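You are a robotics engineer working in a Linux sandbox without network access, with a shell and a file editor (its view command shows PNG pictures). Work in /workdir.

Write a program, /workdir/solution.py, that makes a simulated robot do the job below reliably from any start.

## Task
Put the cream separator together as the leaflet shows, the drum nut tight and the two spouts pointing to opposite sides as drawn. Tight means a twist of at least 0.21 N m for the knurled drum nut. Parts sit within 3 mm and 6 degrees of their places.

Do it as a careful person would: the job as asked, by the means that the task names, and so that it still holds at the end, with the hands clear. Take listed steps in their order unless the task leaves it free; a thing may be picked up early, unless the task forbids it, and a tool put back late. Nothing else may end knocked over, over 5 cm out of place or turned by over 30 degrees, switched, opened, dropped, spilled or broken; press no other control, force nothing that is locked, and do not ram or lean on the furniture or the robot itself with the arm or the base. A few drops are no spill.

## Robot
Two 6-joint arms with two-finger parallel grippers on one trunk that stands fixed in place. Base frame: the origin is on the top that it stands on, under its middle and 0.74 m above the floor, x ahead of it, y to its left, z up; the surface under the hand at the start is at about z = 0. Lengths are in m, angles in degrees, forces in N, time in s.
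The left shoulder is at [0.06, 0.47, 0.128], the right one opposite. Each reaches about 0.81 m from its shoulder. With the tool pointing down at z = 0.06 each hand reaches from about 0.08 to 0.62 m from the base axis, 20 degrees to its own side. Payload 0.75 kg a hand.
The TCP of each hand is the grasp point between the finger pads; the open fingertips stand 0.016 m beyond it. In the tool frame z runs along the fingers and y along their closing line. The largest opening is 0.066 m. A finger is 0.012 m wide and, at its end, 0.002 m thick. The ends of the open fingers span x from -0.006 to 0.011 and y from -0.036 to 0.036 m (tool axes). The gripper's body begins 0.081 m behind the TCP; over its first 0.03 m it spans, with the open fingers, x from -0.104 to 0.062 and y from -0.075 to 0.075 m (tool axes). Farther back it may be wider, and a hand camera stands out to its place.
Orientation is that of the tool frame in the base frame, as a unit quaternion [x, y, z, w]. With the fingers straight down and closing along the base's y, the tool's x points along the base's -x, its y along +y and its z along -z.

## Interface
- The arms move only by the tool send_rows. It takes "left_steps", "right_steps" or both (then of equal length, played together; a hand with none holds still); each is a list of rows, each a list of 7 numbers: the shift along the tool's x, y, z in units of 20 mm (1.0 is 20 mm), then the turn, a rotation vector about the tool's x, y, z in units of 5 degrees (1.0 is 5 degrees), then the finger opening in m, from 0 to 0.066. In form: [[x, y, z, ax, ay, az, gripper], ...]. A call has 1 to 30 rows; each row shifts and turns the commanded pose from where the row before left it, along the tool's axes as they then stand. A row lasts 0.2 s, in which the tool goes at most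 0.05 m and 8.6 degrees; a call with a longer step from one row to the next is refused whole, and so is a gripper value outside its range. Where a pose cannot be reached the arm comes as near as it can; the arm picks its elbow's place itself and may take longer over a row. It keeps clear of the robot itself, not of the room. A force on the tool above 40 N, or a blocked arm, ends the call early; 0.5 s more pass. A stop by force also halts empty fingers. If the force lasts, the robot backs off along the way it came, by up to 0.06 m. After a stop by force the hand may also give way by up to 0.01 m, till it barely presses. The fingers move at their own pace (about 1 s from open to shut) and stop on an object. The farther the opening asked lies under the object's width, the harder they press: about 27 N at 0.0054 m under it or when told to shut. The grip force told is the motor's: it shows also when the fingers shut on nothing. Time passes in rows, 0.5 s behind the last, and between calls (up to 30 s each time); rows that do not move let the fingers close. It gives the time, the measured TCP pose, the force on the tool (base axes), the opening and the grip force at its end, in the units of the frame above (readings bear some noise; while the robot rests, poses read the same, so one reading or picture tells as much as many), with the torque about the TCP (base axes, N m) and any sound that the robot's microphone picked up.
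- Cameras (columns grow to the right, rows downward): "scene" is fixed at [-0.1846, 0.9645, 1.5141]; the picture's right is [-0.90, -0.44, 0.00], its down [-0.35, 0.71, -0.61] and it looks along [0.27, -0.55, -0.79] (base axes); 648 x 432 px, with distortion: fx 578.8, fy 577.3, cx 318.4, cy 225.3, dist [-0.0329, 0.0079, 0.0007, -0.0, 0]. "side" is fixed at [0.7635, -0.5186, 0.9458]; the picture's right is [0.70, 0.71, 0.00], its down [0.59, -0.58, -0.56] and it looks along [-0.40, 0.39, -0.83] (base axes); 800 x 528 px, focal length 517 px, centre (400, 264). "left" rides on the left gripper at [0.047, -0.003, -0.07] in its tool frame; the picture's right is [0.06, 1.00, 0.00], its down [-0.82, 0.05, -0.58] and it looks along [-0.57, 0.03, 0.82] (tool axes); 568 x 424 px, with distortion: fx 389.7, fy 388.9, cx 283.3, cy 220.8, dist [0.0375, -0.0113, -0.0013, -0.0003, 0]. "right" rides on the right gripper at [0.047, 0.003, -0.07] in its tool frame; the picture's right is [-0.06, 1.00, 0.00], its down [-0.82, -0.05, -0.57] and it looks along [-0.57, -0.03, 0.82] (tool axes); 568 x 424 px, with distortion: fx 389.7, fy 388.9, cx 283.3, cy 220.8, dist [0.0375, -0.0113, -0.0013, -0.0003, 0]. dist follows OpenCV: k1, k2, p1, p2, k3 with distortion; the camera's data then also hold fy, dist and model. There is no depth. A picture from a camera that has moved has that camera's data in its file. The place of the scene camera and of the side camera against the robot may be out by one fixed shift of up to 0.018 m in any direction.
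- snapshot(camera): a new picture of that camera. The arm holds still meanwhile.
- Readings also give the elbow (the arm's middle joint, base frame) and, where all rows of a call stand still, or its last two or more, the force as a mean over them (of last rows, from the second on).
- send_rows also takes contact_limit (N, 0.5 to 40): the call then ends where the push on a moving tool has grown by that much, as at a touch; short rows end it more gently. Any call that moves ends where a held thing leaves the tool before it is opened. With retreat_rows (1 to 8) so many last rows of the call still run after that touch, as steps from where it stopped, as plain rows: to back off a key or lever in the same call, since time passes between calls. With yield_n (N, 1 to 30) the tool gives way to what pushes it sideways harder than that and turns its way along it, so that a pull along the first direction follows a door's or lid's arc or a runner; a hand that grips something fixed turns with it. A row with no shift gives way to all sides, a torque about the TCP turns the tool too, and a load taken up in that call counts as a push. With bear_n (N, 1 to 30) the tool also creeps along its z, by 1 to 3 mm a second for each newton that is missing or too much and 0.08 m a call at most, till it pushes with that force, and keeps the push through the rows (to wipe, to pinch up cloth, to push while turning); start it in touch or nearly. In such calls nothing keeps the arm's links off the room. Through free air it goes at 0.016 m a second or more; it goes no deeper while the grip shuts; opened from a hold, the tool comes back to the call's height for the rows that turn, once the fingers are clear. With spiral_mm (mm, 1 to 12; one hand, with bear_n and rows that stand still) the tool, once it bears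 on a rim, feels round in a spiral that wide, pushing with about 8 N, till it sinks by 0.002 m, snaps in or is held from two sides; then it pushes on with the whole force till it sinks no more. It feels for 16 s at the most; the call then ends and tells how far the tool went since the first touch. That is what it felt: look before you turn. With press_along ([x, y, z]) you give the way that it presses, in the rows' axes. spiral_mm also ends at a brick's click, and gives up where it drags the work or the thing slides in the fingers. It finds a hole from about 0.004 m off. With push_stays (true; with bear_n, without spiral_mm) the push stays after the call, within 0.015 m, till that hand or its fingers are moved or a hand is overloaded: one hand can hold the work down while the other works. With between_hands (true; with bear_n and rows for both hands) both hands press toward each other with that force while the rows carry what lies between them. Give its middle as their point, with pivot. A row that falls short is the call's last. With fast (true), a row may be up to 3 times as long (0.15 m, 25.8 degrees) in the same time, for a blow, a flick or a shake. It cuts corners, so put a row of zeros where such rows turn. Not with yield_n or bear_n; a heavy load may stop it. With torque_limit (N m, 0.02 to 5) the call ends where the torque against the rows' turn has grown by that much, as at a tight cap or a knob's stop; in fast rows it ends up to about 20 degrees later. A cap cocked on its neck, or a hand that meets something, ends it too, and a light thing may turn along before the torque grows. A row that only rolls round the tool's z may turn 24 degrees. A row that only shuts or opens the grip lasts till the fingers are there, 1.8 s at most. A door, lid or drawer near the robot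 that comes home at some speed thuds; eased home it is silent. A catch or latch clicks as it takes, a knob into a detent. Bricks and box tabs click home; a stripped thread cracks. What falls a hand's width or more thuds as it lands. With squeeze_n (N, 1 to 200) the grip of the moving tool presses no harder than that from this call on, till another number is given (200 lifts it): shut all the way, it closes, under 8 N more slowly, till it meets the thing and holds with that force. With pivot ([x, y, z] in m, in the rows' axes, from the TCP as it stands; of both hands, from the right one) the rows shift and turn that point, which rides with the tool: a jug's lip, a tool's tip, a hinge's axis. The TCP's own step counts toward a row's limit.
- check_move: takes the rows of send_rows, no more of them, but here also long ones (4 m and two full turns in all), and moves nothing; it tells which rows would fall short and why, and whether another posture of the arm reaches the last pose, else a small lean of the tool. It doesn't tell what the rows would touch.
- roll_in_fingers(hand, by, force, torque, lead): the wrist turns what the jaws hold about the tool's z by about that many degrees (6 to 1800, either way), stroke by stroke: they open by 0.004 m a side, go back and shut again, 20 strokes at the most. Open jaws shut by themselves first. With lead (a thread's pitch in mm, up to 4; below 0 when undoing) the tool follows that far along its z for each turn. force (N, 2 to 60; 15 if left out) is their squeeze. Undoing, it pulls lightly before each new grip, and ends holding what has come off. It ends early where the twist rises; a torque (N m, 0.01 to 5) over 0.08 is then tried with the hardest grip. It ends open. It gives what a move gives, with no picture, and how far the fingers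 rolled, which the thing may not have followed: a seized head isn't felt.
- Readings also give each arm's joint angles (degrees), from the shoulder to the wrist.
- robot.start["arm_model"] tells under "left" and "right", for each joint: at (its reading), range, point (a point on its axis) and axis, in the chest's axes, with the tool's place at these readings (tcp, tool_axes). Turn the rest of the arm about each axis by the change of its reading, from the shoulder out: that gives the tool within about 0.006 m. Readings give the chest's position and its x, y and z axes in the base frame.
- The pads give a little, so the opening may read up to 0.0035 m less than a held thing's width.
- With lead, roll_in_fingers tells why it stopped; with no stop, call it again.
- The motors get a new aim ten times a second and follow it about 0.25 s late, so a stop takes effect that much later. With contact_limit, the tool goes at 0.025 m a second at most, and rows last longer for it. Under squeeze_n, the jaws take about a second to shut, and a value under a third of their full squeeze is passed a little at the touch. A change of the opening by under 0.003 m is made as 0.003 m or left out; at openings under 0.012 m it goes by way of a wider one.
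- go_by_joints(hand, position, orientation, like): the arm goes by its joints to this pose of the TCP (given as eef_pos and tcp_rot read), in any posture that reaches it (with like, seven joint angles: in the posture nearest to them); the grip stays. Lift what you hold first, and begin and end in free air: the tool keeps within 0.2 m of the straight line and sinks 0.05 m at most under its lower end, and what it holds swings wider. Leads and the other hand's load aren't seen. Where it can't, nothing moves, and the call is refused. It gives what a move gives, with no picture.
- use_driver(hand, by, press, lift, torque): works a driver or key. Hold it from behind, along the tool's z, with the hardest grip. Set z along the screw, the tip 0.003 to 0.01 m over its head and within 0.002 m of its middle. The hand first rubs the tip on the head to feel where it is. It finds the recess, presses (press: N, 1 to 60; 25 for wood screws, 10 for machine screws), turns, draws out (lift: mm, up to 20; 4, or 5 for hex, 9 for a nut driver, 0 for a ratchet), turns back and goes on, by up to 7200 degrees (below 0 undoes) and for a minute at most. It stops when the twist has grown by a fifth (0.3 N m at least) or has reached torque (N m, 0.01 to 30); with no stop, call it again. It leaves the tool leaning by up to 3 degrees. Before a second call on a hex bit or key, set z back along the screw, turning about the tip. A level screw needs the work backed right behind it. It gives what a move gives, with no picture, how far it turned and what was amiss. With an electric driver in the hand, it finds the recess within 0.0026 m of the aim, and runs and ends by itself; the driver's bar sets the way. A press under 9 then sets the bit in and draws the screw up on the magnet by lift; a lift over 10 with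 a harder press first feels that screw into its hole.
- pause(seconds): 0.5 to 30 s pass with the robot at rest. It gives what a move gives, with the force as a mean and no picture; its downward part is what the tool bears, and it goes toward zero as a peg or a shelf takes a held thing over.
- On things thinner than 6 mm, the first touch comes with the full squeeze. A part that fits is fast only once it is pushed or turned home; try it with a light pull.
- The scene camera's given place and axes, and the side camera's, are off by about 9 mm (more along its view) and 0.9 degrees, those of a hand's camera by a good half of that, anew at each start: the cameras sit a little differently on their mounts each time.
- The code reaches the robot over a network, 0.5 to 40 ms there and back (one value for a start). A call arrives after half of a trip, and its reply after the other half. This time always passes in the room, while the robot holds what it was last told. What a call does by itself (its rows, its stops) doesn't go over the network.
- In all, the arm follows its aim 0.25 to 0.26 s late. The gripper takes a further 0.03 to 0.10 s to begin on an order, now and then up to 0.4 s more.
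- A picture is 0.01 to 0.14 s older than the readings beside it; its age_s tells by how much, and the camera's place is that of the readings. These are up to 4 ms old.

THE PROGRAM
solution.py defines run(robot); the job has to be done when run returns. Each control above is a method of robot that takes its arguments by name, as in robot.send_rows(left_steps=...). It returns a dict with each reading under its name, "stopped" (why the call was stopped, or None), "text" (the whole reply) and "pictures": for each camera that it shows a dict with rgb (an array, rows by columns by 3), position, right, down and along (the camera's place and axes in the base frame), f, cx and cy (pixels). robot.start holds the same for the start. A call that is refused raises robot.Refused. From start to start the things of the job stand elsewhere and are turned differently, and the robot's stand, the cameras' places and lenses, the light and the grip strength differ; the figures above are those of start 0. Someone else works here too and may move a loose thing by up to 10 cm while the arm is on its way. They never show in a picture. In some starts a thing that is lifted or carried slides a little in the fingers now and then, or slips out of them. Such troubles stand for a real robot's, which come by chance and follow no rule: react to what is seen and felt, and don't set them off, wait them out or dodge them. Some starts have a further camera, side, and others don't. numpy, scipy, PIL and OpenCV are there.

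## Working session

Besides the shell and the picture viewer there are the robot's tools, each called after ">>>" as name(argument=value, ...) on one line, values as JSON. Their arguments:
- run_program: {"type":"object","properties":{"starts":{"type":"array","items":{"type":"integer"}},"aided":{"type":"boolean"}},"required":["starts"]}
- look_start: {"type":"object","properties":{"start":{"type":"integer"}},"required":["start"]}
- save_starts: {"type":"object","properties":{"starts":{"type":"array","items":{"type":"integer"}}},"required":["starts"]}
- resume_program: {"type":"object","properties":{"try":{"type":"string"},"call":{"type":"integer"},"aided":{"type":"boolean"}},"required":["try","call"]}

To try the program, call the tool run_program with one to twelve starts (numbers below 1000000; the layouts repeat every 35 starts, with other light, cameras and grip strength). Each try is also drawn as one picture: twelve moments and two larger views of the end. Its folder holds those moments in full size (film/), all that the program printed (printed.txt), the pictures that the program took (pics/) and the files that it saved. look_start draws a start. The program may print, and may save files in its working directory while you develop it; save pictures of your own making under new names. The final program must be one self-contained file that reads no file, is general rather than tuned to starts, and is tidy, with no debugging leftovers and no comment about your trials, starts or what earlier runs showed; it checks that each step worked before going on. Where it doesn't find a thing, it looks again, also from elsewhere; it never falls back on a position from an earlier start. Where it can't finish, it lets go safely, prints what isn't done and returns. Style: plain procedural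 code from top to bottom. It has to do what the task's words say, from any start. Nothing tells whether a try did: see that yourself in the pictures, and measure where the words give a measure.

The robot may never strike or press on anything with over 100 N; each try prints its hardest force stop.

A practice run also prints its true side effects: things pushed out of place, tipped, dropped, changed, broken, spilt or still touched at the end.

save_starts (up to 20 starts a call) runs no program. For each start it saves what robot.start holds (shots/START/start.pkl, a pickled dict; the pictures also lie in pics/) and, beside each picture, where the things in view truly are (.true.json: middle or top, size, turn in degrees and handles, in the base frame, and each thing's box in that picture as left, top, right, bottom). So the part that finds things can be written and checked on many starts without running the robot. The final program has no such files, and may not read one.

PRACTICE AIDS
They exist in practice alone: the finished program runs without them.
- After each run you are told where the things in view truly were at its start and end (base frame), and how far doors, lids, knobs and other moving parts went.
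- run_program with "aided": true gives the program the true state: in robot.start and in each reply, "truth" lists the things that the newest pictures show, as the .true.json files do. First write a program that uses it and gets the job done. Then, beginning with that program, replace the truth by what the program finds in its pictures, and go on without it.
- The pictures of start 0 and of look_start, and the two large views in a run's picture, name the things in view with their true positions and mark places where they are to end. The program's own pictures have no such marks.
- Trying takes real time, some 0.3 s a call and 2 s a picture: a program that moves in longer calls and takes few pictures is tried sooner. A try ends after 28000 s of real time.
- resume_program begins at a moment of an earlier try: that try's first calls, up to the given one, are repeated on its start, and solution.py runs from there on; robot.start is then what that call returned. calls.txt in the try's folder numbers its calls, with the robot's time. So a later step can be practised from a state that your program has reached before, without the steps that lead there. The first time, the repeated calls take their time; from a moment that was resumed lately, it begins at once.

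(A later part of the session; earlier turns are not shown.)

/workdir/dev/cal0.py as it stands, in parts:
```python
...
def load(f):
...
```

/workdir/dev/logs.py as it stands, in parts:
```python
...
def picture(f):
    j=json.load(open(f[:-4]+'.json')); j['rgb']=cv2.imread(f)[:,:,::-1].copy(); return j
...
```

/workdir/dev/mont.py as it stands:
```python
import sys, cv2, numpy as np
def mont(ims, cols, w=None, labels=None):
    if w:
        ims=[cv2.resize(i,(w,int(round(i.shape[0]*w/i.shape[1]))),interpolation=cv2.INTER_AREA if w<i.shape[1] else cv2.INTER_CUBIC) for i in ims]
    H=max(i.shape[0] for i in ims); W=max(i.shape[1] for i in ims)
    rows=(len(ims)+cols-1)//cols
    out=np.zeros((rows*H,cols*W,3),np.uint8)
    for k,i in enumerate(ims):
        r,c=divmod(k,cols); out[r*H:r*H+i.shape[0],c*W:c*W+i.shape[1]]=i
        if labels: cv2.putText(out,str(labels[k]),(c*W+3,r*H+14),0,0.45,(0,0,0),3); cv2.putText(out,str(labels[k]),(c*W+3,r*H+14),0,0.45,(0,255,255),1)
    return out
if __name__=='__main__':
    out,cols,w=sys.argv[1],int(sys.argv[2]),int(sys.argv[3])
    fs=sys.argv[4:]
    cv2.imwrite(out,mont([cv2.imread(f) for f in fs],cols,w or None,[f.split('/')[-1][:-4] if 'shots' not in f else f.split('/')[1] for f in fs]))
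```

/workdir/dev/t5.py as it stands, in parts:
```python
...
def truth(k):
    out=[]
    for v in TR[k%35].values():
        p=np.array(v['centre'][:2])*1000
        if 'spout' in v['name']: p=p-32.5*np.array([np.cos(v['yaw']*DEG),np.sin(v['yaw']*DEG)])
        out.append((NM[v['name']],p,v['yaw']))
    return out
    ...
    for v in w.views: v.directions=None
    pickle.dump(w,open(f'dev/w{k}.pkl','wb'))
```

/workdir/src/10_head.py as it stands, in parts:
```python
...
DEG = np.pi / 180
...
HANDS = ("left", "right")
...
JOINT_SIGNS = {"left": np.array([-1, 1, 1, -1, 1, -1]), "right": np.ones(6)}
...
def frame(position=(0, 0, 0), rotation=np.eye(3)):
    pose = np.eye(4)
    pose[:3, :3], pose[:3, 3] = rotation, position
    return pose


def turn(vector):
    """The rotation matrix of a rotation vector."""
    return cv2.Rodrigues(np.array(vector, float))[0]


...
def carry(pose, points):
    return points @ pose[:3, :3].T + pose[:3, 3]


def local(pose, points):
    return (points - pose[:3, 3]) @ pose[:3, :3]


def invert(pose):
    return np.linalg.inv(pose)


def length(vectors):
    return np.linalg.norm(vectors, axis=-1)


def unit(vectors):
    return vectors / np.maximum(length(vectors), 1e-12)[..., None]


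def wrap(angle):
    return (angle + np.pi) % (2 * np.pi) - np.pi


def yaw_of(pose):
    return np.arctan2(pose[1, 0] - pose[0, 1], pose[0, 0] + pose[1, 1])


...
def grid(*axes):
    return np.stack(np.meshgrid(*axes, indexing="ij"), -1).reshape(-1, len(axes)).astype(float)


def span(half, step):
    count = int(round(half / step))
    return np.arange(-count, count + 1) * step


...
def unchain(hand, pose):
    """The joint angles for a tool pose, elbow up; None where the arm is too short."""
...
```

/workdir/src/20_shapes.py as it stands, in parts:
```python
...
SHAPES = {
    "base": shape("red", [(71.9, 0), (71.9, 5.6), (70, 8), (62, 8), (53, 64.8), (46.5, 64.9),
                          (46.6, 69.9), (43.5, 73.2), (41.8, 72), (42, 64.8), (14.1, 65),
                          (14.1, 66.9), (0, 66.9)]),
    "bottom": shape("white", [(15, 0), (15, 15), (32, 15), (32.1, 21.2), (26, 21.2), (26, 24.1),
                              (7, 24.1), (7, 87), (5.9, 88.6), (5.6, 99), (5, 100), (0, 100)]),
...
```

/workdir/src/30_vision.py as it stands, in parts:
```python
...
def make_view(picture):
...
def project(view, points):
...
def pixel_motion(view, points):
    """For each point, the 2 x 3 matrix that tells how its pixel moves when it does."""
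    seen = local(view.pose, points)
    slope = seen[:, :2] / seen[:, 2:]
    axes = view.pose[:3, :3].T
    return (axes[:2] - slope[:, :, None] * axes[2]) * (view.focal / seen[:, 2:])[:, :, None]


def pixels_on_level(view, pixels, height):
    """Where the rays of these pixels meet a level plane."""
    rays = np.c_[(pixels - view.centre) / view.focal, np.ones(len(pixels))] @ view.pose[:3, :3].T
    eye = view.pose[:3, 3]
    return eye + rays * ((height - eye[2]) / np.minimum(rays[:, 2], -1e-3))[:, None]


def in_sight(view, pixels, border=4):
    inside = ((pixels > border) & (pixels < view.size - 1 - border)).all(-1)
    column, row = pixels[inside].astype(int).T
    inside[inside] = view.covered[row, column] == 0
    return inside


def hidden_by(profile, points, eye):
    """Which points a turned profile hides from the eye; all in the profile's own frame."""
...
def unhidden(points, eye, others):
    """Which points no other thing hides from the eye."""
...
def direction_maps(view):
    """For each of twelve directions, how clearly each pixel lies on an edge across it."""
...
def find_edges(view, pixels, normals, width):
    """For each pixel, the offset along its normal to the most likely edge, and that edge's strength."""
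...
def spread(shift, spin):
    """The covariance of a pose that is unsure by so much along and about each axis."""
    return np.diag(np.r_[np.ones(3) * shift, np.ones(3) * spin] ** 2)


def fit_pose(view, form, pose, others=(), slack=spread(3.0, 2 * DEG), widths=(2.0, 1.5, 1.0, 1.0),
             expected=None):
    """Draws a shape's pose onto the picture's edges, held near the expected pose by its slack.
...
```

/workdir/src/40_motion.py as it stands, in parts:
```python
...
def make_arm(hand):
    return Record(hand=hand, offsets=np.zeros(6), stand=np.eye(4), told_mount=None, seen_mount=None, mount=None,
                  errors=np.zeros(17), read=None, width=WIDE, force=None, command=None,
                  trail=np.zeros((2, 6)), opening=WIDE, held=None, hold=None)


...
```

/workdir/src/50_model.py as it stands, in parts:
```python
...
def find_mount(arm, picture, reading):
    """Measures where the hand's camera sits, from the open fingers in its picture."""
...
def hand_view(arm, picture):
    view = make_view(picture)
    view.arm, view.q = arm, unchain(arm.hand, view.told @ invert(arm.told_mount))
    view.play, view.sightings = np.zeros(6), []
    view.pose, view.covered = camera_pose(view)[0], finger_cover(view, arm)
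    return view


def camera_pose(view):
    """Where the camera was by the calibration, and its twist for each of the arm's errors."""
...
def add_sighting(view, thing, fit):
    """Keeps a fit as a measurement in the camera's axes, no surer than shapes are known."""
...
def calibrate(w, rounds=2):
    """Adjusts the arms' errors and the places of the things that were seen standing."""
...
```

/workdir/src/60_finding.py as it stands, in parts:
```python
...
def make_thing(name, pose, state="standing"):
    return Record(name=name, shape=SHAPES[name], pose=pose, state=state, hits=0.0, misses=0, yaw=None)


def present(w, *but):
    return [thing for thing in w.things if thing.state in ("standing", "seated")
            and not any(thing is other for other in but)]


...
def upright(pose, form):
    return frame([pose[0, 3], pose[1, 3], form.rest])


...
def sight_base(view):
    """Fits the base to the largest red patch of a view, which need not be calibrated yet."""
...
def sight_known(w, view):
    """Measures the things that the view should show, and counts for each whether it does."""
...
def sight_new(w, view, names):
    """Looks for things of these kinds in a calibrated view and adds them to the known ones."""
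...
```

```bash
cd /workdir && python dev/t5.py 13 16 25 30; QR=1 python dev/t5.py 13 16 | grep play; python dev/t5.py 25 30 | grep -c play
```

```text
base [407. -72.] h5.0 m0  | top disc [523. 153.] h4.6 m0 [ 0.05 -4.16] | hood [424.  52.] h6.6 m0 [-1.19 -2.48] | holder [ 554. -300.] h5.0 m0  | disc [444. 164.] h5.4 m0 [ 0.72 -2.33] | float [ 520. -104.] h3.4 m0  | tap [ 444. -184.] h4.5 m0  | skim spout [ 290. -284.] h1.9 m0 [-6.   -0.63] | cream spout [ 422. -291.] h1.6 m0 [-6.44 -2.47] | seal [ 268. -142.] h2.9 m0 [-4.12 -0.26] | disc [465. 322.] h2.8 m0 [ 2.33 -2.86] | disc [455. 243.] h3.6 m0 [ 1.5  -3.09] | disc [534. 232.] h4.4 m0 [ 1.69 -3.94] | disc [365. 174.] h3.1 m0 [ 0.5  -1.51] | nut [244.  99.] h3.5 m0  | disc [545. 311.] h3.7 m0 [ 2.53 -3.81] | disc [375. 254.] h1.7 m0 [ 1.36 -1.28] | disc [386. 333.] h2.2 m0 [ 3.15 -2.03] | bottom [ 138. -114.] h1.2 m0 [-3.86  0.98] | distributor [124.  78.] h1.7 m0 [-1.12  2.22] | chamber [ 251. -425.] h0.6 m0 [-7.58 -0.31]
missing []
[-1.21 -0.27  0.05  1.6  -1.36  1.9  -0.07  0.21  1.33  0.17  0.45 -0.14  0.12 -0.02  0.13 -0.14 -0.03]
[-1.86 -0.59  0.09  2.99  2.65 -0.    0.07 -0.21  0.88  0.13  0.81 -0.15 -0.07 -0.09 -0.18 -0.19  0.02]
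play [0.02 0.01 0.01 0.04 0.03 0.03] trust [0.63 0.76 0.88 0.96]
base [411. -73.] h5.6 m0  | cream spout [ 435. -200.] h3.5 m0 [ 0.52 -2.58] | nut [ 529. -139.] h5.0 m0  | holder [ 561. -299.] h4.9 m0  | top disc [507. 149.] h4.9 m0 [ 2.27 -2.5 ] | seal [233. -57.] h4.1 m0 [ 0.6  -2.13] | skim spout [ 248. -242.] h2.4 m0 [ 0.59 -2.36] | bowl [ 554. -505.] h1.9 m0  | tap [ 583. -350.] h1.4 m0  | tap [ 584. -350.] h1.2 m0  | disc [429. 166.] h4.7 m0 [ 1.84 -2.68] | disc [446. 245.] h3.3 m0 [ 1.83 -2.31] | disc [524. 228.] h4.9 m0 [ 2.25 -2.22] | disc [541. 306.] h4.2 m0 [ 2.26 -1.82] | disc [463. 323.] h2.1 m0 [ 2.89 -2.03] | disc [350. 183.] h2.6 m0 [ 1.49 -1.85] | distributor [264. 324.] h1.8 m0 [ 2.06 -1.59] | disc [367. 262.] h2.2 m0 [ 2.49 -2.46] | disc [384. 340.] h1.8 m0 [ 2.49 -2.  ] | bottom [117. -31.] h2.4 m0 [ 0.73 -1.61] | hood [202.  84.] h2.2 m0 [ 1.26 -2.32] | float [ 638. -350.] h1.4 m0 
missing [('chamber', array([ 237., -509.]))]
[ 0.72  0.04 -0.48 -2.69 -0.42  1.95 -1.12  1.8   2.28 -0.04  0.46 -0.05  0.01  0.04  0.15 -0.11  0.01]
[-0.66 -0.66  0.59  1.06 -0.42 -0.7   1.12 -1.8   1.61  0.06  0.47 -0.06 -0.17 -0.   -0.11 -0.11  0.06]
play [0.01 0.01 0.01 0.03 0.02 0.02] trust [0.7  0.84 0.91 0.95]
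base [408.  30.] h5.0 m0  | holder [ 555. -196.] h4.9 m0  | cream spout [ 413. -100.] h5.7 m0 [-3.66  0.2 ] | hood [533. 176.] h3.8 m0 [-1.38 -0.74] | distributor [442. 155.] h3.8 m0 [-1.13  0.42] | float [539.  32.] h4.1 m0  | disc [464. 286.] h3.1 m0 [-0.6  -0.13] | disc [460. 366.] h1.2 m0 [1.1  0.71] | nut [349. 200.] h3.6 m0  | disc [380. 361.] h1.6 m0 [0.26 1.22] | disc [385. 281.] h1.7 m0 [-0.35  1.36] | seal [268.  90.] h2.8 m0 [-1.64  1.66] | top disc [544. 290.] h4.2 m0 [-0.5  -0.71] | disc [540. 370.] h2.2 m0 [ 0.96 -0.8 ] | disc [535. 450.] h2.6 m0 [ 1.4  -0.88] | disc [455. 446.] h1.4 m0 [1.49 0.62] | disc [376. 441.] h1.6 m0 [1.68 1.18] | skim spout [ 168. -160.] h1.5 m0 [-4.02  2.34] | tap [233. -18.] h2.1 m0  | bottom [146. 152.] h1.6 m0 [-2.19  2.51] | chamber [ 219. -344.] h1.5 m0 [-5.26  1.71] | bowl [ 436. -417.] h0.7 m0 
missing []
[-2.23  0.09  0.33  5.67 -1.15  2.08 -0.42 -0.71  0.39  0.37 -0.31 -0.03  0.04 -0.04  0.21 -0.06 -0.  ]
[-1.27  0.04  0.83  2.65  0.69 -0.56  0.42  0.71  3.58  0.1  -0.09  0.17 -0.12 -0.07 -0.19 -0.05  0.05]
play [0.01 0.01 0.01 0.02 0.02 0.03] trust [0.67 0.85 0.91 0.97]
base [409. -69.] h5.4 m0  | hood [509.  -7.] h5.3 m0 [-0.    0.28] | seal [339.  33.] h5.9 m0 [-0.68  0.96] | float [ 539. -112.] h3.7 m0  | bottom [452. 124.] h3.5 m0 [-0.09  1.3 ] | holder [ 558. -295.] h4.7 m0  | nut [ 293. -118.] h4.5 m0  | cream spout [ 396. -192.] h2.0 m0 [-0.86  1.25] | tap [ 664. -337.] h1.6 m0  | bowl [ 493. -492.] h0.4 m0  | top disc [451. 223.] h3.9 m0 [0.48 1.09] | disc [451. 303.] h3.1 m0 [0.77 0.96] | disc [450. 383.] h0.6 m0 [1.23 0.93] | disc [371. 222.] h2.5 m0 [0.46 1.29] | disc [291. 222.] h3.4 m0 [0.36 1.66] | disc [371. 302.] h1.8 m0 [0.88 1.38] | disc [291. 302.] h2.3 m0 [0.75 1.74] | disc [290. 382.] h2.1 m0 [1.19 1.81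] | disc [370. 382.] h1.3 m0 [1.24 1.43] | distributor [149.  18.] h2.4 m0 [0.14 1.64] | skim spout [ 186. -292.] h1.2 m0 [-2.1   1.87]
missing [('chamber', array([ 228., -560.]))]
[-1.5  -0.33 -0.32  4.19 -0.07 -0.37 -0.05 -0.99  0.91  0.37  0.54 -0.1   0.14  0.04  0.22 -0.09 -0.05]
[-0.47 -0.02  0.42  0.96 -0.05  0.77  0.05  0.99  0.45  0.22 -0.02 -0.01  0.01 -0.01 -0.12 -0.14 -0.  ]
play [0.01 0.01 0.01 0.03 0.02 0.02] trust [0.42 0.79 0.9  0.97]
play [0.01 0.01 0.01 0.04 0.02 0.02] trust [0.63 0.76 0.89 0.96]
play [0.01 0.01 0.01 0.02 0.02 0.02] trust [0.67 0.83 0.91 0.96]
2
```

View /workdir/dev/v/a.png

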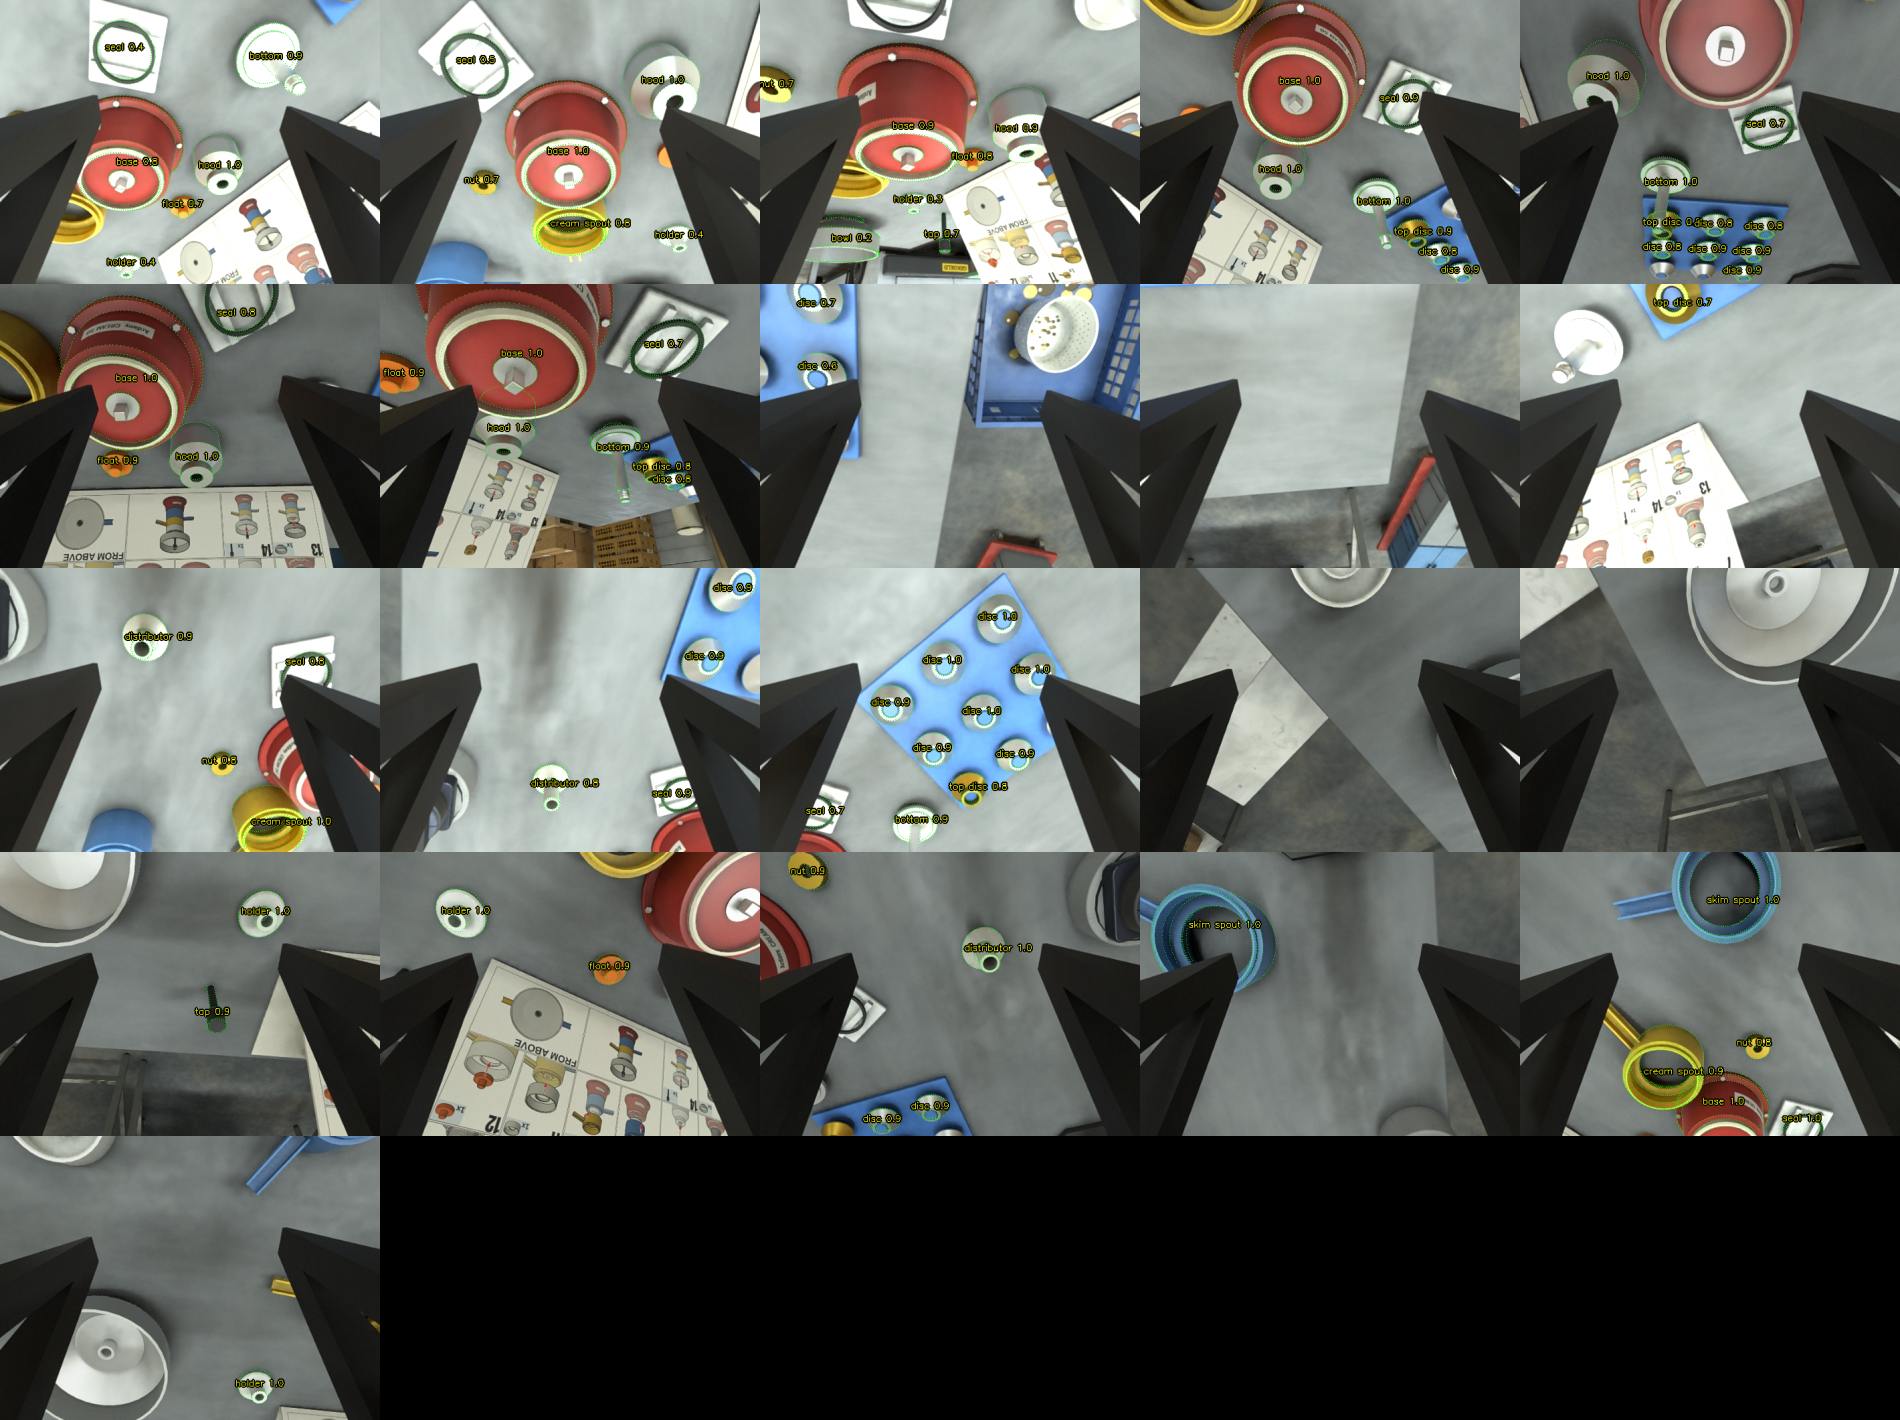

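```bash
cd /workdir && cat > dev/shapes.py <<'E'
from logs import *
def build(f,nmax=38):
    L=pickle.load(open(f+'/log.pkl','rb')); w=Record(arms={h:make_arm(h) for h in HANDS},things=[],views=[])
    r0=L[0]['r']
    for h in HANDS: find_mount(w.arms[h],picture(f'{f}/pics/000_{h}.png'),r0)
    V=[]
    for p in [p for p in sorted(glob.glob(f+'/pics/*.png')) if '/000_' not in p][:nmax]:
        h=p[:-4].split('_')[-1]; v=hand_view(w.arms[h],picture(p)); v.n=p; V.append(v)
    first=[v for v in V if length(pixels_on_level(v,v.centre[None],40)[0][:2]-[410,-10])<100]; base=None
    for v in first:
        v.pose=camera_pose(v)[0]; w.views.append(v); fit=sight_base(v)
        if fit:
            if base is None: base=make_thing('base',upright(fit.pose,SHAPES['base'])); base.hits=5; w.things.append(base)
            add_sighting(v,base,fit); calibrate(w,3)
    for v in first+[v for v in V if not any(v is u for u in first)]:
        if not any(v is u for u in first): v.pose=camera_pose(v)[0]; w.views.append(v)
        sight_known(w,v); calibrate(w)
        sight_new(w,v,[n for n in SHAPES if n!='base' and sum(t.name==n and t.hits>1.5 for t in present(w))<(8 if n=='disc' else 1)]); calibrate(w)
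        v.directions=v.colours=None
    for t in w.things:
        if t.hits<1.1: t.state='gone'
    return w
def labelled(form,eye,spacing):
    P,T,I=[],[],[]; reach,bearing=length(eye[:2]),np.arctan2(eye[1],eye[0])
    for i,(r,z) in enumerate(form.profile):
        if r>0:
            n=int(np.clip(2*np.pi*r/spacing,10,120)); a=bearing+(np.arange(n)+.5)*2*np.pi/n
            P.append(np.c_[r*np.cos(a),r*np.sin(a),np.full(n,z)]); T.append(np.c_[-np.sin(a),np.cos(a),0*a]); I.append(np.tile([i,0.],(n,1)))
    for i,((r0,z0),(r1,z1)) in enumerate(zip(form.profile,form.profile[1:])):
        if z1-z0>2.5:
            c=(r0+(r1-r0)*(eye[2]-z0)/(z1-z0))/reach
            for a in bearing+np.array([-1,1])*np.arccos(c) if abs(c)<1 else ():
                s=np.array([np.cos(a),np.sin(a),0]); A,B=r0*s+z0*Z,r1*s+z1*Z; n=int(np.clip(length(np.cross(B-A,unit(eye-A)))/spacing,1,60)); t=(np.arange(n)+.5)/n
                P.append(A+(B-A)*t[:,None]); T.append(np.tile(unit(B-A),(n,1))); I.append(np.c_[np.full(n,i),t])
    P,T,I=map(np.vstack,(P,T,I)); k=~hidden_by(form.profile,P,eye); return P[k],T[k],I[k]
def refine(obs,name,start,width=1.2,free=0.0,report=False):
    """obs: (view,pose,others)"""
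    form=SHAPES[name]; n=len(form.profile); H=np.zeros((2*n,2*n)); g=np.zeros(2*n); hit=np.zeros((n,3))
    for v,pose,others in obs:
        eye=v.pose[:3,3]; far=length(carry(pose,Z*form.height/2)-eye); P,T,I=labelled(form,local(pose,eye),3*far/390); Wp=carry(pose,P); px=project(v,Wp)
        k=in_sight(v,px); k[k]=unhidden(Wp[k],eye,others)
        if k.sum()<30: continue
        P,T,I,Wp,px=P[k],T[k],I[k],Wp[k],px[k]; nr=unit(project(v,Wp+.1*T@pose[:3,:3].T)-px)[:,::-1]*[1,-1]
        off,st=find_edges(v,px,nr,width); wt=2*np.clip((st-2)/8,0,1)/(1+(off/.7/width)**2)**2
        sh=np.einsum('ni,nij->nj',nr,pixel_motion(v,Wp)); dr=(sh*(unit(P*[1,1,0])@pose[:3,:3].T)).sum(1); dz=sh@pose[:3,2]
        J=np.zeros((len(P),2*n+2)); i=I[:,0].astype(int); t=I[:,1]; a=np.arange(len(P))
        J[a,2*i]=dr*(1-t); J[a,2*i+1]=dz*(1-t); J[a,2*i+2]=dr*t; J[a,2*i+3]=dz*t; J=J[:,:2*n]
        A=np.c_[sh,np.cross(Wp-pose[:3,3],sh)]; S=np.linalg.inv(A.T@(A*wt[:,None])+np.linalg.inv(spread(.15+free,(.1+free)*DEG))); B=J.T@(A*wt[:,None])
        H+=J.T@(J*wt[:,None])-B@S@B.T; g+=J.T@(wt*off)-B@S@(A.T@(wt*off))
        ring=t==0; np.add.at(hit,i[ring],np.c_[np.ones(ring.sum()),((abs(off)<.8)&(st>3))[ring],st[ring]])
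    pw=np.full(2*n,4.); pw[1::2][start[:,1]==0]=1e6; pw[0::2][start[:,0]==0]=1e6
    d=np.linalg.solve(H+np.diag(pw),g+pw*(start-form.profile).ravel()); form.profile+=d.reshape(-1,2)
    if report: print(name,len(obs),' '.join(f'({r:.2f},{z:.2f})[{h[0]:.0f}:{h[1]/max(h[0],1):.2f},{h[2]/max(h[0],1):.0f}]' for (r,z),h in zip(form.profile,hit)))
if __name__=='__main__':
    W=[build(f) for f in sorted(glob.glob('runs/006_start*'))+sorted(glob.glob('runs/008_start[123]*'))]
    start={n:f.profile.copy() for n,f in SHAPES.items()}
    for it in range(5):
        for name in SHAPES:
            obs=[(v,s.thing.pose,present(w,s.thing)) for w in W for v in w.views for s in v.sightings if s.thing.name==name and s.thing.state=='standing' and length(s.pose[:3,3])<420]
            for k in range(2): refine(obs,name,start[name],2 if it<2 else 1.2,report=it==4 and k==1)
        for w in W:
            for v in w.views:
                old=v.sightings; v.sightings=[]
                for s in old:
                    if s.thing.state!='standing': continue
                    fit=fit_pose(v,s.thing.shape,s.thing.pose,present(w,s.thing),LOOSE_FIT)
                    if fit: add_sighting(v,s.thing,fit)
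            calibrate(w,3)
        print('trust',np.percentile([s.trust for w in W for v in w.views for s in v.sightings],[5,25,50,75]))
    pickle.dump([[(v.arm.hand,v.q,v.pose,[(s.thing.name,id(s.thing),s.thing.pose,s.pose,s.weight) for s in v.sightings]) for v in w.views] for w in W],open('dev/fac.pkl','wb'))
    for w in W: print([a.errors/np.where(ERROR_SIZES<.1,DEG,1) for a in w.arms.values()][1])
E
time python dev/shapes.py
```

```text
Traceback (most recent call last):
  File "/workdir/dev/shapes.py", line 55, in <module>
    W=[build(f) for f in sorted(glob.glob('runs/006_start*'))+sorted(glob.glob('runs/008_start[123]*'))]
       ~~~~~^^^
  File "/workdir/dev/shapes.py", line 5, in build
    for h in HANDS: find_mount(w.arms[h],picture(f'{f}/pics/000_{h}.png'),r0)
                    ~~~~~~~~~~^^^^^^^^^^^^^^^^^^^^^^^^^^^^^^^^^^^^^^^^^^^^^^^
  File "<string>", line 602, in find_mount
AttributeError: 'NoneType' object has no attribute 'pose'

real	0m0.338s
user	0m0.463s
sys	0m0.067s
```

```bash
cd /workdir && python - <<'E'
s=open('dev/shapes.py').read()
s=s.replace('''    for h in HANDS: find_mount(w.arms[h],picture(f'{f}/pics/000_{h}.png'),r0)
''','''    for h in HANDS:
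        p=picture(f'{f}/pics/000_{h}.png'); NOM={'left':frame([47.4,-3.1,-70.5],turn(np.array([-28.1,-26.45,83.6])*DEG)),'right':frame([47.4,2.7,-70.2],turn(np.array([-26.93,-28.6,90.2])*DEG))}
        t=make_view(p).told@invert(NOM[h]); q=unchain(h,t)*JOINT_SIGNS[h]/DEG
        find_mount(w.arms[h],p,{h+'_eef_pos':t[:3,3]/1000,h+'_tcp_rot':Rotation.from_matrix(t[:3,:3]).as_quat(),h+'_joint angles':np.insert(q,2,0)})
''')
open('dev/shapes.py','w').write(s)
E
time python dev/shapes.py
```

```text
trust [0.68 0.85 0.94 0.98]
trust [0.66 0.85 0.95 0.98]
trust [0.67 0.86 0.95 0.98]
trust [0.68 0.86 0.95 0.98]
base 71 (72.03,0.00)[2688:0.99,20] (72.07,5.46)[4431:0.89,14] (70.15,7.93)[4462:0.65,9] (62.02,7.85)[3495:0.87,13] (53.07,64.87)[6305:0.90,13] (46.49,64.93)[3037:0.84,12] (46.72,69.99)[5959:0.98,27] (42.68,73.53)[6932:0.50,29] (41.76,71.75)[5292:0.98,33] (42.13,64.68)[3614:0.90,12] (11.29,63.35)[350:0.70,26] (14.19,66.98)[2496:0.91,27] (0.00,66.90)[0:0.00,0]
bottom 42 (13.77,0.00)[26:0.23,24] (15.00,15.00)[0:0.00,0] (30.50,13.89)[828:0.71,24] (32.24,21.03)[3263:1.00,28] (25.90,20.86)[901:0.97,17] (26.20,23.15)[2643:0.70,12] (6.87,24.07)[373:0.91,15] (7.02,87.30)[539:0.81,13] (5.90,88.43)[354:0.72,13] (4.86,97.98)[208:0.80,18] (5.00,100.49)[472:0.92,19] (0.00,100.00)[0:0.00,0]
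seal 62 (29.84,0.31)[1917:1.00,36] (29.82,3.86)[4676:0.88,28] (25.89,1.66)[4166:0.74,33] (26.31,0.66)[1185:1.00,42] (29.84,0.32)[1935:1.00,36]
distributor 46 (23.61,0.00)[61:0.98,18] (25.16,1.80)[2749:0.99,20] (13.44,15.46)[1203:0.57,5] (9.92,15.23)[604:0.80,12] (10.22,53.15)[1120:0.90,17] (10.22,53.15)[1121:0.90,17] (7.02,54.05)[762:1.00,38] (7.31,-0.00)[54:0.93,18]
disc 186 (25.20,0.00)[2377:0.64,22] (25.68,1.04)[10693:0.91,14] (13.90,14.67)[6602:0.95,16] (10.38,14.61)[4977:1.00,32] (10.38,14.61)[4977:1.00,32] (25.58,0.69)[3599:0.77,22]
top disc 32 (24.84,0.00)[163:0.89,25] (25.48,0.60)[1600:0.98,17] (13.66,14.05)[522:0.98,18] (13.88,22.86)[1116:0.93,20] (10.21,22.91)[827:0.97,30] (8.51,15.63)[332:0.83,26] (24.24,0.01)[50:0.30,18]
hood 64 (31.15,-0.00)[1978:0.62,5] (31.17,37.02)[4083:0.94,13] (17.96,52.20)[1358:0.96,18] (18.15,62.18)[2966:0.98,25] (7.11,62.24)[1211:0.97,49] (8.26,58.15)[380:0.57,28]
nut 51 (15.89,0.00)[937:0.97,16] (16.12,13.86)[2062:1.00,22] (6.02,14.02)[796:1.00,41] (6.81,0.00)[193:0.80,14]
skim spout 26 (51.17,0.00)[1381:0.59,7] (51.12,59.79)[2032:0.96,11] (47.01,60.07)[1125:0.85,13] (46.48,65.02)[1889:0.71,11] (45.15,67.16)[2479:0.72,11] (43.31,66.82)[2478:0.98,24] (43.57,55.51)[1516:0.88,11] (46.60,55.00)[0:0.00,0] (47.03,38.65)[1185:0.78,8] (35.75,38.52)[1931:0.79,19] (36.05,35.39)[1344:0.86,20]
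cream spout 28 (51.28,0.00)[934:0.77,10] (51.25,45.67)[2307:0.98,17] (47.12,46.11)[1004:0.90,16] (46.71,51.29)[2385:0.70,12] (45.19,53.07)[2765:0.67,12] (43.35,52.70)[2765:0.95,24] (43.63,41.33)[1814:0.85,12] (46.60,41.00)[0:0.00,0] (47.19,24.36)[1348:0.87,9] (35.94,21.35)[1892:0.94,24] (35.95,21.31)[1891:0.94,24]
chamber 17 (50.89,0.00)[494:0.73,9] (51.10,38.77)[1817:1.00,26] (46.81,37.21)[1813:0.97,11] (47.05,12.33)[1244:0.72,8] (23.83,11.42)[298:0.63,13] (24.58,19.62)[1234:0.99,16] (21.56,18.19)[1083:0.86,12] (23.52,9.85)[347:0.65,15] (0.00,12.00)[0:0.00,0]
float 42 (18.97,0.00)[611:0.91,13] (20.20,9.44)[1389:1.00,18] (7.67,9.42)[316:1.00,21] (8.10,22.67)[649:0.80,13] (0.00,23.00)[0:0.00,0]
bowl 15 (46.38,0.00)[6:1.00,32] (46.50,8.00)[0:0.00,0] (86.17,35.63)[364:0.81,11] (85.99,72.39)[935:1.00,23] (82.26,72.29)[955:0.98,19] (82.36,35.60)[654:0.99,25] (47.99,10.14)[1315:0.76,8] (10.99,10.27)[175:0.89,12] (11.03,28.24)[310:0.93,9] (6.02,26.22)[154:0.82,21] (5.97,10.05)[28:1.00,19]
tap 24 (5.10,0.00)[150:0.99,21] (5.34,59.00)[0:0.00,0] (10.74,58.92)[332:0.80,18] (10.98,81.08)[693:0.83,18] (11.00,81.10)[694:0.83,18] (0.00,81.40)[0:0.00,0]
holder 39 (22.56,0.00)[181:0.29,29] (26.19,5.23)[2290:1.00,25] (10.76,7.04)[502:0.96,14] (11.13,27.51)[1098:0.80,16] (6.14,27.47)[601:1.00,35] (5.13,4.63)[11:0.18,34]
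trust [0.68 0.87 0.95 0.98]
[-1.23  0.38  0.12  2.42  1.24  1.55  0.34 -0.72  1.47  0.16 -0.27 -0.07 -0.04 -0.05 -0.08 -0.22  0.02]
[-1.13  0.31  0.11  2.41  1.29  1.55  0.81 -0.58  1.4   0.11 -0.21 -0.08 -0.08 -0.07 -0.07 -0.16  0.03]
[-1.09  0.3   0.05  2.41  1.34  1.49  1.3  -0.67  1.25  0.07 -0.2  -0.16 -0.01 -0.05 -0.05 -0.12  0.01]
[-1.11  0.31  0.23  2.39  1.16  1.45  0.96 -0.59  1.88  0.1  -0.2  -0.16 -0.03 -0.01 -0.07 -0.15  0.02]
[-1.87 -0.54  0.17  2.96  2.53 -0.09  0.23 -0.39  2.19  0.14  0.8  -0.06 -0.15 -0.08 -0.16 -0.12  0.05]
[-0.77 -0.56  0.79  1.07 -0.59 -0.73  0.13 -1.89  2.93  0.16  0.46 -0.12 -0.16 -0.02 -0.14 -0.07  0.05]
[ 0.25 -0.48  0.03 -1.76  0.47  3.08 -0.14 -1.32  1.63 -0.06  0.62 -0.09 -0.1   0.01 -0.13 -0.06  0.05]
[-1.27  0.06  0.83  2.61  0.65 -0.46  0.44  0.46  3.84  0.12 -0.1   0.08 -0.06 -0.03 -0.16 -0.08  0.02]
[-0.5  -0.08  0.5   0.96 -0.19  0.72  0.37  0.44  2.08  0.08  0.04 -0.08 -0.11  0.01 -0.17 -0.08  0.04]
real	2m38.406s
user	3m0.739s
sys	0m2.309s
```

```bash
cd /workdir && cat > src/20_shapes.py <<'E'


# ---------------------------------------------------------------------------------------------
# Shapes: a profile (radius, height) that is turned about the z axis, or straight edges

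def shape(colour, profile=(), faint=(), edges=(), rest=0.0):
    """faint: profile corners that make no edge in a picture; rest: height where it is laid out."""
    profile = np.array(profile, float).reshape(-1, 2)
    radius, height = np.nanmax(profile, 0, initial=0)
    return Record(colour=colour, profile=profile, faint=faint, rest=rest, radius=radius, height=height,
                  edges=np.array(edges, float).reshape(-1, 2, 3), distances=None)


def stacked(things):
    """One shape for things that sit on each other, in the frame of the first."""
    profile, faint = [], []
    for thing in things:
        faint += [len(profile) + index for index in thing.shape.faint]
        profile += [*(thing.shape.profile + [0, thing.pose[2, 3] - things[0].pose[2, 3]]), [np.nan] * 2]
    return shape(things[-1].shape.colour, profile, faint)


def polyline(*corners):
    return list(zip(corners, corners[1:]))


def mirrored(edges):
    return edges + [[(x, -y, z) for x, y, z in edge] for edge in edges]


def arc(radius, height, start, end, centre=(0, 0)):
    return polyline(*[(centre[0] + radius * np.cos(angle), centre[1] + radius * np.sin(angle), height)
                      for angle in np.linspace(start, end, 7) * DEG])


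def finger_corners(opening):
    """The outline of the finger on the tool's +y side, as its hand's camera sees it."""
    corners = np.array([[15.0, 15.1, -15], [8.8, 1.55, 16.1], [8.8, 0.05, 16.1], [-1.0, -0.1, 15.9],
                        [-17.85, 4.6, -30]])
    return corners + Y * opening / 2


SHAPES = {
    "base": shape("red", [(72, 0), (72, 5.5), (70.1, 7.9), (62, 7.9), (53.05, 64.9), (46.6, 64.9),
                          (46.7, 70), (45, 72), (41.9, 72), (42.1, 64.8), (14.1, 65), (14.15, 67),
                          (0, 67)], faint=(7, 10)),
    "bottom": shape("white", [(15, 0), (15, 15), (32, 15), (32.15, 21), (26, 21), (26.1, 23.7),
                              (7, 24), (7, 87), (5.9, 88.5), (5.6, 99), (5, 100), (0, 100)]),
    "seal": shape("black", [(29.85, 0.25), (29.85, 3.8), (26.2, 3.8), (26.2, 0.25), (29.85, 0.25)],
                  faint=(4,), rest=16),
    "distributor": shape("white", [(25, 0), (25.1, 1.8), (13.4, 15.4), (10, 15.3), (10.1, 53.1),
                                   (9.5, 54), (7.1, 54), (7.2, 0)], faint=(5,)),
    "disc": shape("white", [(25.5, 0), (25.55, 1.2), (13.85, 14.8), (10.4, 14.8), (10.4, 13.5), (24, 0.1)],
                  faint=(4, 5), rest=21),
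    "top disc": shape("yellow", [(25.4, 0), (25.45, 1.0), (13.7, 14.2), (13.8, 22.9), (10.3, 22.9),
                                 (10.4, 14), (24, 0.1)], faint=(5, 6), rest=21),
    "hood": shape("white", [(31.1, 0), (31.1, 37), (18, 52.1), (18.1, 62.1), (7.15, 62.1), (7.2, 58)],
                  faint=(5,)),
    "nut": shape("yellow", [(16, 0), (16.05, 13.95), (6, 14), (6, 0)]),
    "skim spout": shape("blue", [(51.1, 0), (51.1, 59.9), (46.9, 60), (46.6, 65.1), (45.1, 67), (43.3, 66.9),
                                 (43.5, 55.5), (46.9, 55), (47, 38.7), (35.8, 38.5), (36, 35.5)]),
    "cream spout": shape("yellow", [(51.1, 0), (51.15, 45.8), (47, 46), (46.6, 51.2), (45.1, 53),
                                    (43.3, 52.8), (43.5, 41.4), (46.9, 41), (47.1, 24.3), (36, 21.4),
                                    (36.2, 19)], faint=(10,)),
    "chamber": shape("white", [(51, 0), (51.05, 38.2), (46.85, 38), (47, 12.2), (24.3, 12), (24.5, 19.6),
                               (21.6, 19.4), (22, 12), (0, 12)]),
    "float": shape("orange", [(20, 0), (20.1, 9.6), (7.8, 9.6), (8, 22.9), (0, 23)]),
    "bowl": shape("white", [(46.5, 0), (46.5, 8), (86, 35.5), (86, 72.3), (82.3, 72.3), (82.3, 35.6),
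                            (48, 10.1), (11, 10.2), (11, 28), (6, 28), (6, 10)], faint=(10,)),
    "tap": shape("black", [(5.1, 0), (5.2, 59), (10.9, 59.1), (11, 80), (9.8, 81.4), (0, 81.4)], faint=(4,)),
    "holder": shape("white", [(26, 0), (26.1, 5.3), (10.9, 7), (11.1, 27.6), (6.1, 27.6), (6, 5)], faint=(5,)),
    "peg": shape("blue", [(14, 0), (14, 22), (10, 36), (0, 36)]),
    "seal stand": shape("white", [(50, 0), (50, 6), (40, 16), (0, 16)]),
    "arm foot": shape("black", [(110, 0), (110, 20), (80, 20), (80, 200), (0, 200)]),
    "pole": shape("black", [(52, 0), (52, 90), (25, 90), (25, 500)]),
}

# Edges that tell how a thing is turned about its axis
LEAFLET_UP = np.array([np.sin(27 * DEG), 0, np.cos(27 * DEG)])
MARKS = {
    "base": mirrored(arc(3.6, 10.5, 0, 360, (47.3, 47.3)) + arc(3.6, 10.5, 0, 360, (-47.3, 47.3))
                     + arc(59.8, 23, 152, 180) + arc(57.2, 39, 152, 180)
                     + [[(-52.8, 28.1, 23), (-50.5, 26.9, 39)]]),
    "skim spout": mirrored([[(53, y, 50), (115, y, 41)] for y in (6.3, 9)]),
    "cream spout": mirrored([[(53, y, 35), (115, y, 26)] for y in (6.3, 9)]),
    "seal": mirrored([[(-33, y, 16), (33, y, 16)] for y in (14.5, 21.5)]
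                     + polyline((-34, 0, 5), (-34, 38, 5), (34, 38, 5), (34, 0, 5))),
    "leaflet": mirrored(polyline((0, 0, 2), (0, 210, 2), 210 * Y + 290 * LEAFLET_UP)),
}
E
cat >> src/60_finding.py <<'E'


def mark_scores(w, views, thing, poses):
    """How well the thing's marks lie on edges of these views at each of these poses."""
    edges = np.array(MARKS[thing.name], float)
    counts = np.clip(length(edges[:, 1] - edges[:, 0]) / 6, 1, 14).astype(int)
    points = np.vstack([start + (end - start) * ((np.arange(count) + 0.5) / count)[:, None]
                        for (start, end), count in zip(edges, counts)])
    tangents = np.repeat(unit(edges[:, 1] - edges[:, 0]), counts, axis=0)
    poses = np.array(poses)
    points = np.einsum("pij,nj->pni", poses[:, :3, :3], points) + poses[:, None, :3, 3]
    tangents = np.einsum("pij,nj->pni", poses[:, :3, :3], tangents)
    total, count = np.zeros(len(poses)), np.zeros(len(poses))
    for view in views:
        pixels = project(view, points)
        shown = in_sight(view, pixels) & (local(view.pose, points)[..., 2] > 10)
        if len(poses) < 1000:
            shown[shown] = unhidden(points[shown], view.pose[:3, 3], present(w))
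        along = project(view, points[shown] + 0.1 * tangents[shown]) - pixels[shown]
        layers = np.round(np.arctan2(-along[:, 0], along[:, 1]) * 12 / np.pi).astype(int) % 12
        column, row = (pixels[shown] + 0.5).astype(int).T
        scores = np.zeros(shown.shape)
        scores[shown] = direction_maps(view)[layers, row, column] / 255
        total, count = total + scores.sum(1), count + shown.sum(1)
    return total / (count + 0.7 * points.shape[1])


def find_yaw(w, thing, views):
    """Measures how a thing is turned about its axis. Tells whether its marks were seen clearly."""
    yaws = span(180, 1) * DEG
    scores = mark_scores(w, views, thing, [frame(thing.pose[:3, 3], turn(yaw * Z)) for yaw in yaws])
    best = yaws[scores.argmax()]
    near = np.abs(wrap(yaws - best)) < 3.5 * DEG
    if scores.max() > 0.1 and scores.max() > 2 * np.median(scores):
        thing.yaw = best + np.average(wrap(yaws - best)[near], weights=scores[near] ** 3)
        return True
    return False


def find_leaflet(w, views):
    """Finds the leaflet's stand from its foot and side edges."""
    leaflet = Record(name="leaflet")

    def best(places, count):
        poses = [frame([x, y, 0], turn(yaw * DEG * Z)) for x, y, yaw in places]
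        return places[np.argsort(-mark_scores(w, views, leaflet, poses))[:count]]

    places = grid(np.arange(480, 760, 2), [0], span(24, 1))
    lines = best(places, 12)
    places = np.vstack([line + grid([0], span(200, 2), [0]) @ turn(line[2] * DEG * Z).T for line in lines])
    x, y, yaw = best(places, 1)[0]
    return frame([x, y, 0], turn(yaw * DEG * Z))
E
cat > dev/t6.py <<'E'
from logs import *
from t5 import truth
ims=[]
W={k:pickle.load(open(f'dev/w{k}.pkl','rb')) for k in (13,16,18,25,30)}
for k,w in W.items():
    for t in w.things: t.shape=SHAPES[t.name]
    o=[]
    for t in present(w):
        if t.name in MARKS:
            V=[v for v in w.views if any(s.thing is t for s in v.sightings)]; t0=time.time()
            yaws=span(180,1)*DEG; sc=mark_scores(w,V,t,[frame(t.pose[:3,3],turn(y*Z)) for y in yaws]); ok=find_yaw(w,t,V)
            o.append(f"{t.name} {ok} {(t.yaw or 0)/DEG:.1f} {[y for n,p,y in truth(k) if n==t.name]} top {sc.max():.2f} med {np.median(sc):.2f} second {sc[abs(wrap(yaws-yaws[sc.argmax()]))>.3].max():.2f} {time.time()-t0:.1f}s")
    t0=time.time(); w.leaflet=find_leaflet(w,w.views); print(k,o,w.leaflet[:3,3]-w.things[0].pose[:3,3],yaw_of(w.leaflet)/DEG,time.time()-t0)
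# tune marks
def total(name,edges):
    MARKS[name]=edges; s=0
    for w in W.values():
        for t in present(w):
            if t.name==name and t.yaw is not None: s+=mark_scores(w,[v for v in w.views if any(q.thing is t and length(q.pose[:3,3])<420 for q in v.sightings)],t,[frame(t.pose[:3,3],turn((t.yaw+d*DEG)*Z)) for d in(-1,-.5,0,.5,1)]).max()
    return s/5
def tune(name,f,x,steps):
    x=np.array(x,float); b=total(name,f(x)); b0=b
    for sc in(4,2,1,1):
        for i in range(len(x)):
            for d in(1,-1):
                while True:
                    y=x.copy(); y[i]+=d*sc*steps[i]; s=total(name,f(y))
                    if s<=b: break
                    x,b=y,s
    print(name,x,b0,b)
rz=lambda z:62.3-9*(z-8)/57
tune('base',lambda x:mirrored(arc(x[0],x[1],0,360,(x[2],x[2]))+arc(x[0],x[1],0,360,(-x[2],x[2]))+arc(rz(x[3]),x[3],x[5],180)+arc(rz(x[4]),x[4],x[5],180)+[[(rz(z)*np.cos(x[5]*DEG),rz(z)*np.sin(x[5]*DEG),z) for z in x[3:5]]]),[3.6,10.5,47.3,23,39,152],[.2,.5,.2,1,1,1])
for n,a,b in(('skim spout',50,41),('cream spout',35,26)): tune(n,lambda x:mirrored([[(53,y,x[0]),(115,y,x[1])] for y in x[2:]]),[a,b,6.3,9],[1,1,.2,.2])
tune('seal',lambda x:mirrored([[(-33,y,16),(33,y,16)] for y in x[:2]]+polyline((-x[2],0,x[4]),(-x[2],x[3],x[4]),(x[2],x[3],x[4]),(x[2],0,x[4]))),[14.5,21.5,34,38,5],[.4]*5)
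E
python dev/t6.py
```

```text
13 ['base True 179.3 [] top 0.34 med 0.12 second 0.32 0.6s', 'cream spout True -89.7 [-88.0] top 0.29 med 0.04 second 0.11 0.1s', 'skim spout True 164.7 [165.0] top 0.35 med 0.04 second 0.13 0.1s', 'seal False 0.0 [-97.0] top 0.14 med 0.08 second 0.14 0.4s'] [190.1   -1.92   0.  ] -1.0 1.4929323196411133
16 ['base True -180.1 [] top 0.34 med 0.11 second 0.30 0.5s', 'cream spout True -106.1 [-105.0] top 0.33 med 0.03 second 0.14 0.3s', 'seal False 0.0 [-63.0] top 0.16 med 0.08 second 0.16 0.6s', 'skim spout True -113.1 [-112.0] top 0.29 med 0.02 second 0.07 0.2s'] [190.74  -0.11   0.  ] 0.0 1.4776487350463867
18 ['base True -180.2 [] top 0.34 med 0.12 second 0.29 0.6s', 'cream spout True -94.1 [-93.0] top 0.19 med 0.04 second 0.13 0.2s', 'skim spout True -87.8 [-86.0] top 0.26 med 0.04 second 0.10 0.1s', 'seal False 0.0 [-64.0] top 0.12 med 0.08 second 0.12 0.4s'] [189.77  -0.84   0.  ] 0.0 1.4164860248565674
25 ['base True 179.6 [] top 0.32 med 0.13 second 0.31 0.5s', 'cream spout True -77.4 [-76.0] top 0.45 med 0.04 second 0.14 0.4s', 'seal False 0.0 [-72.0] top 0.15 med 0.09 second 0.15 0.4s', 'skim spout True 7.8 [6.0] top 0.30 med 0.03 second 0.11 0.1s'] [198.3   23.67   0.  ] -2.0 1.5265517234802246
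30 ['base True -180.2 [] top 0.33 med 0.12 second 0.29 0.5s', 'seal False 0.0 [-62.0] top 0.13 med 0.09 second 0.13 0.8s', 'cream spout True -94.0 [-93.0] top 0.30 med 0.02 second 0.15 0.1s', 'skim spout True -34.9 [-35.0] top 0.37 med 0.01 second 0.04 0.1s'] [189.94  33.04   0.  ] -1.0 1.4692087173461914
base [  3.8  11.   47.1  15.   14.  179. ] 0.33539960727007395 0.40438135034713935
skim spout [48.  38.   6.3  8.8] 0.3363828119395834 0.35073326329529764
cream spout [34.  22.   6.3  9. ] 0.27314754298363314 0.2894560763238454
seal [14.5 21.5 34.  38.   5. ] 0.0 0.0
```

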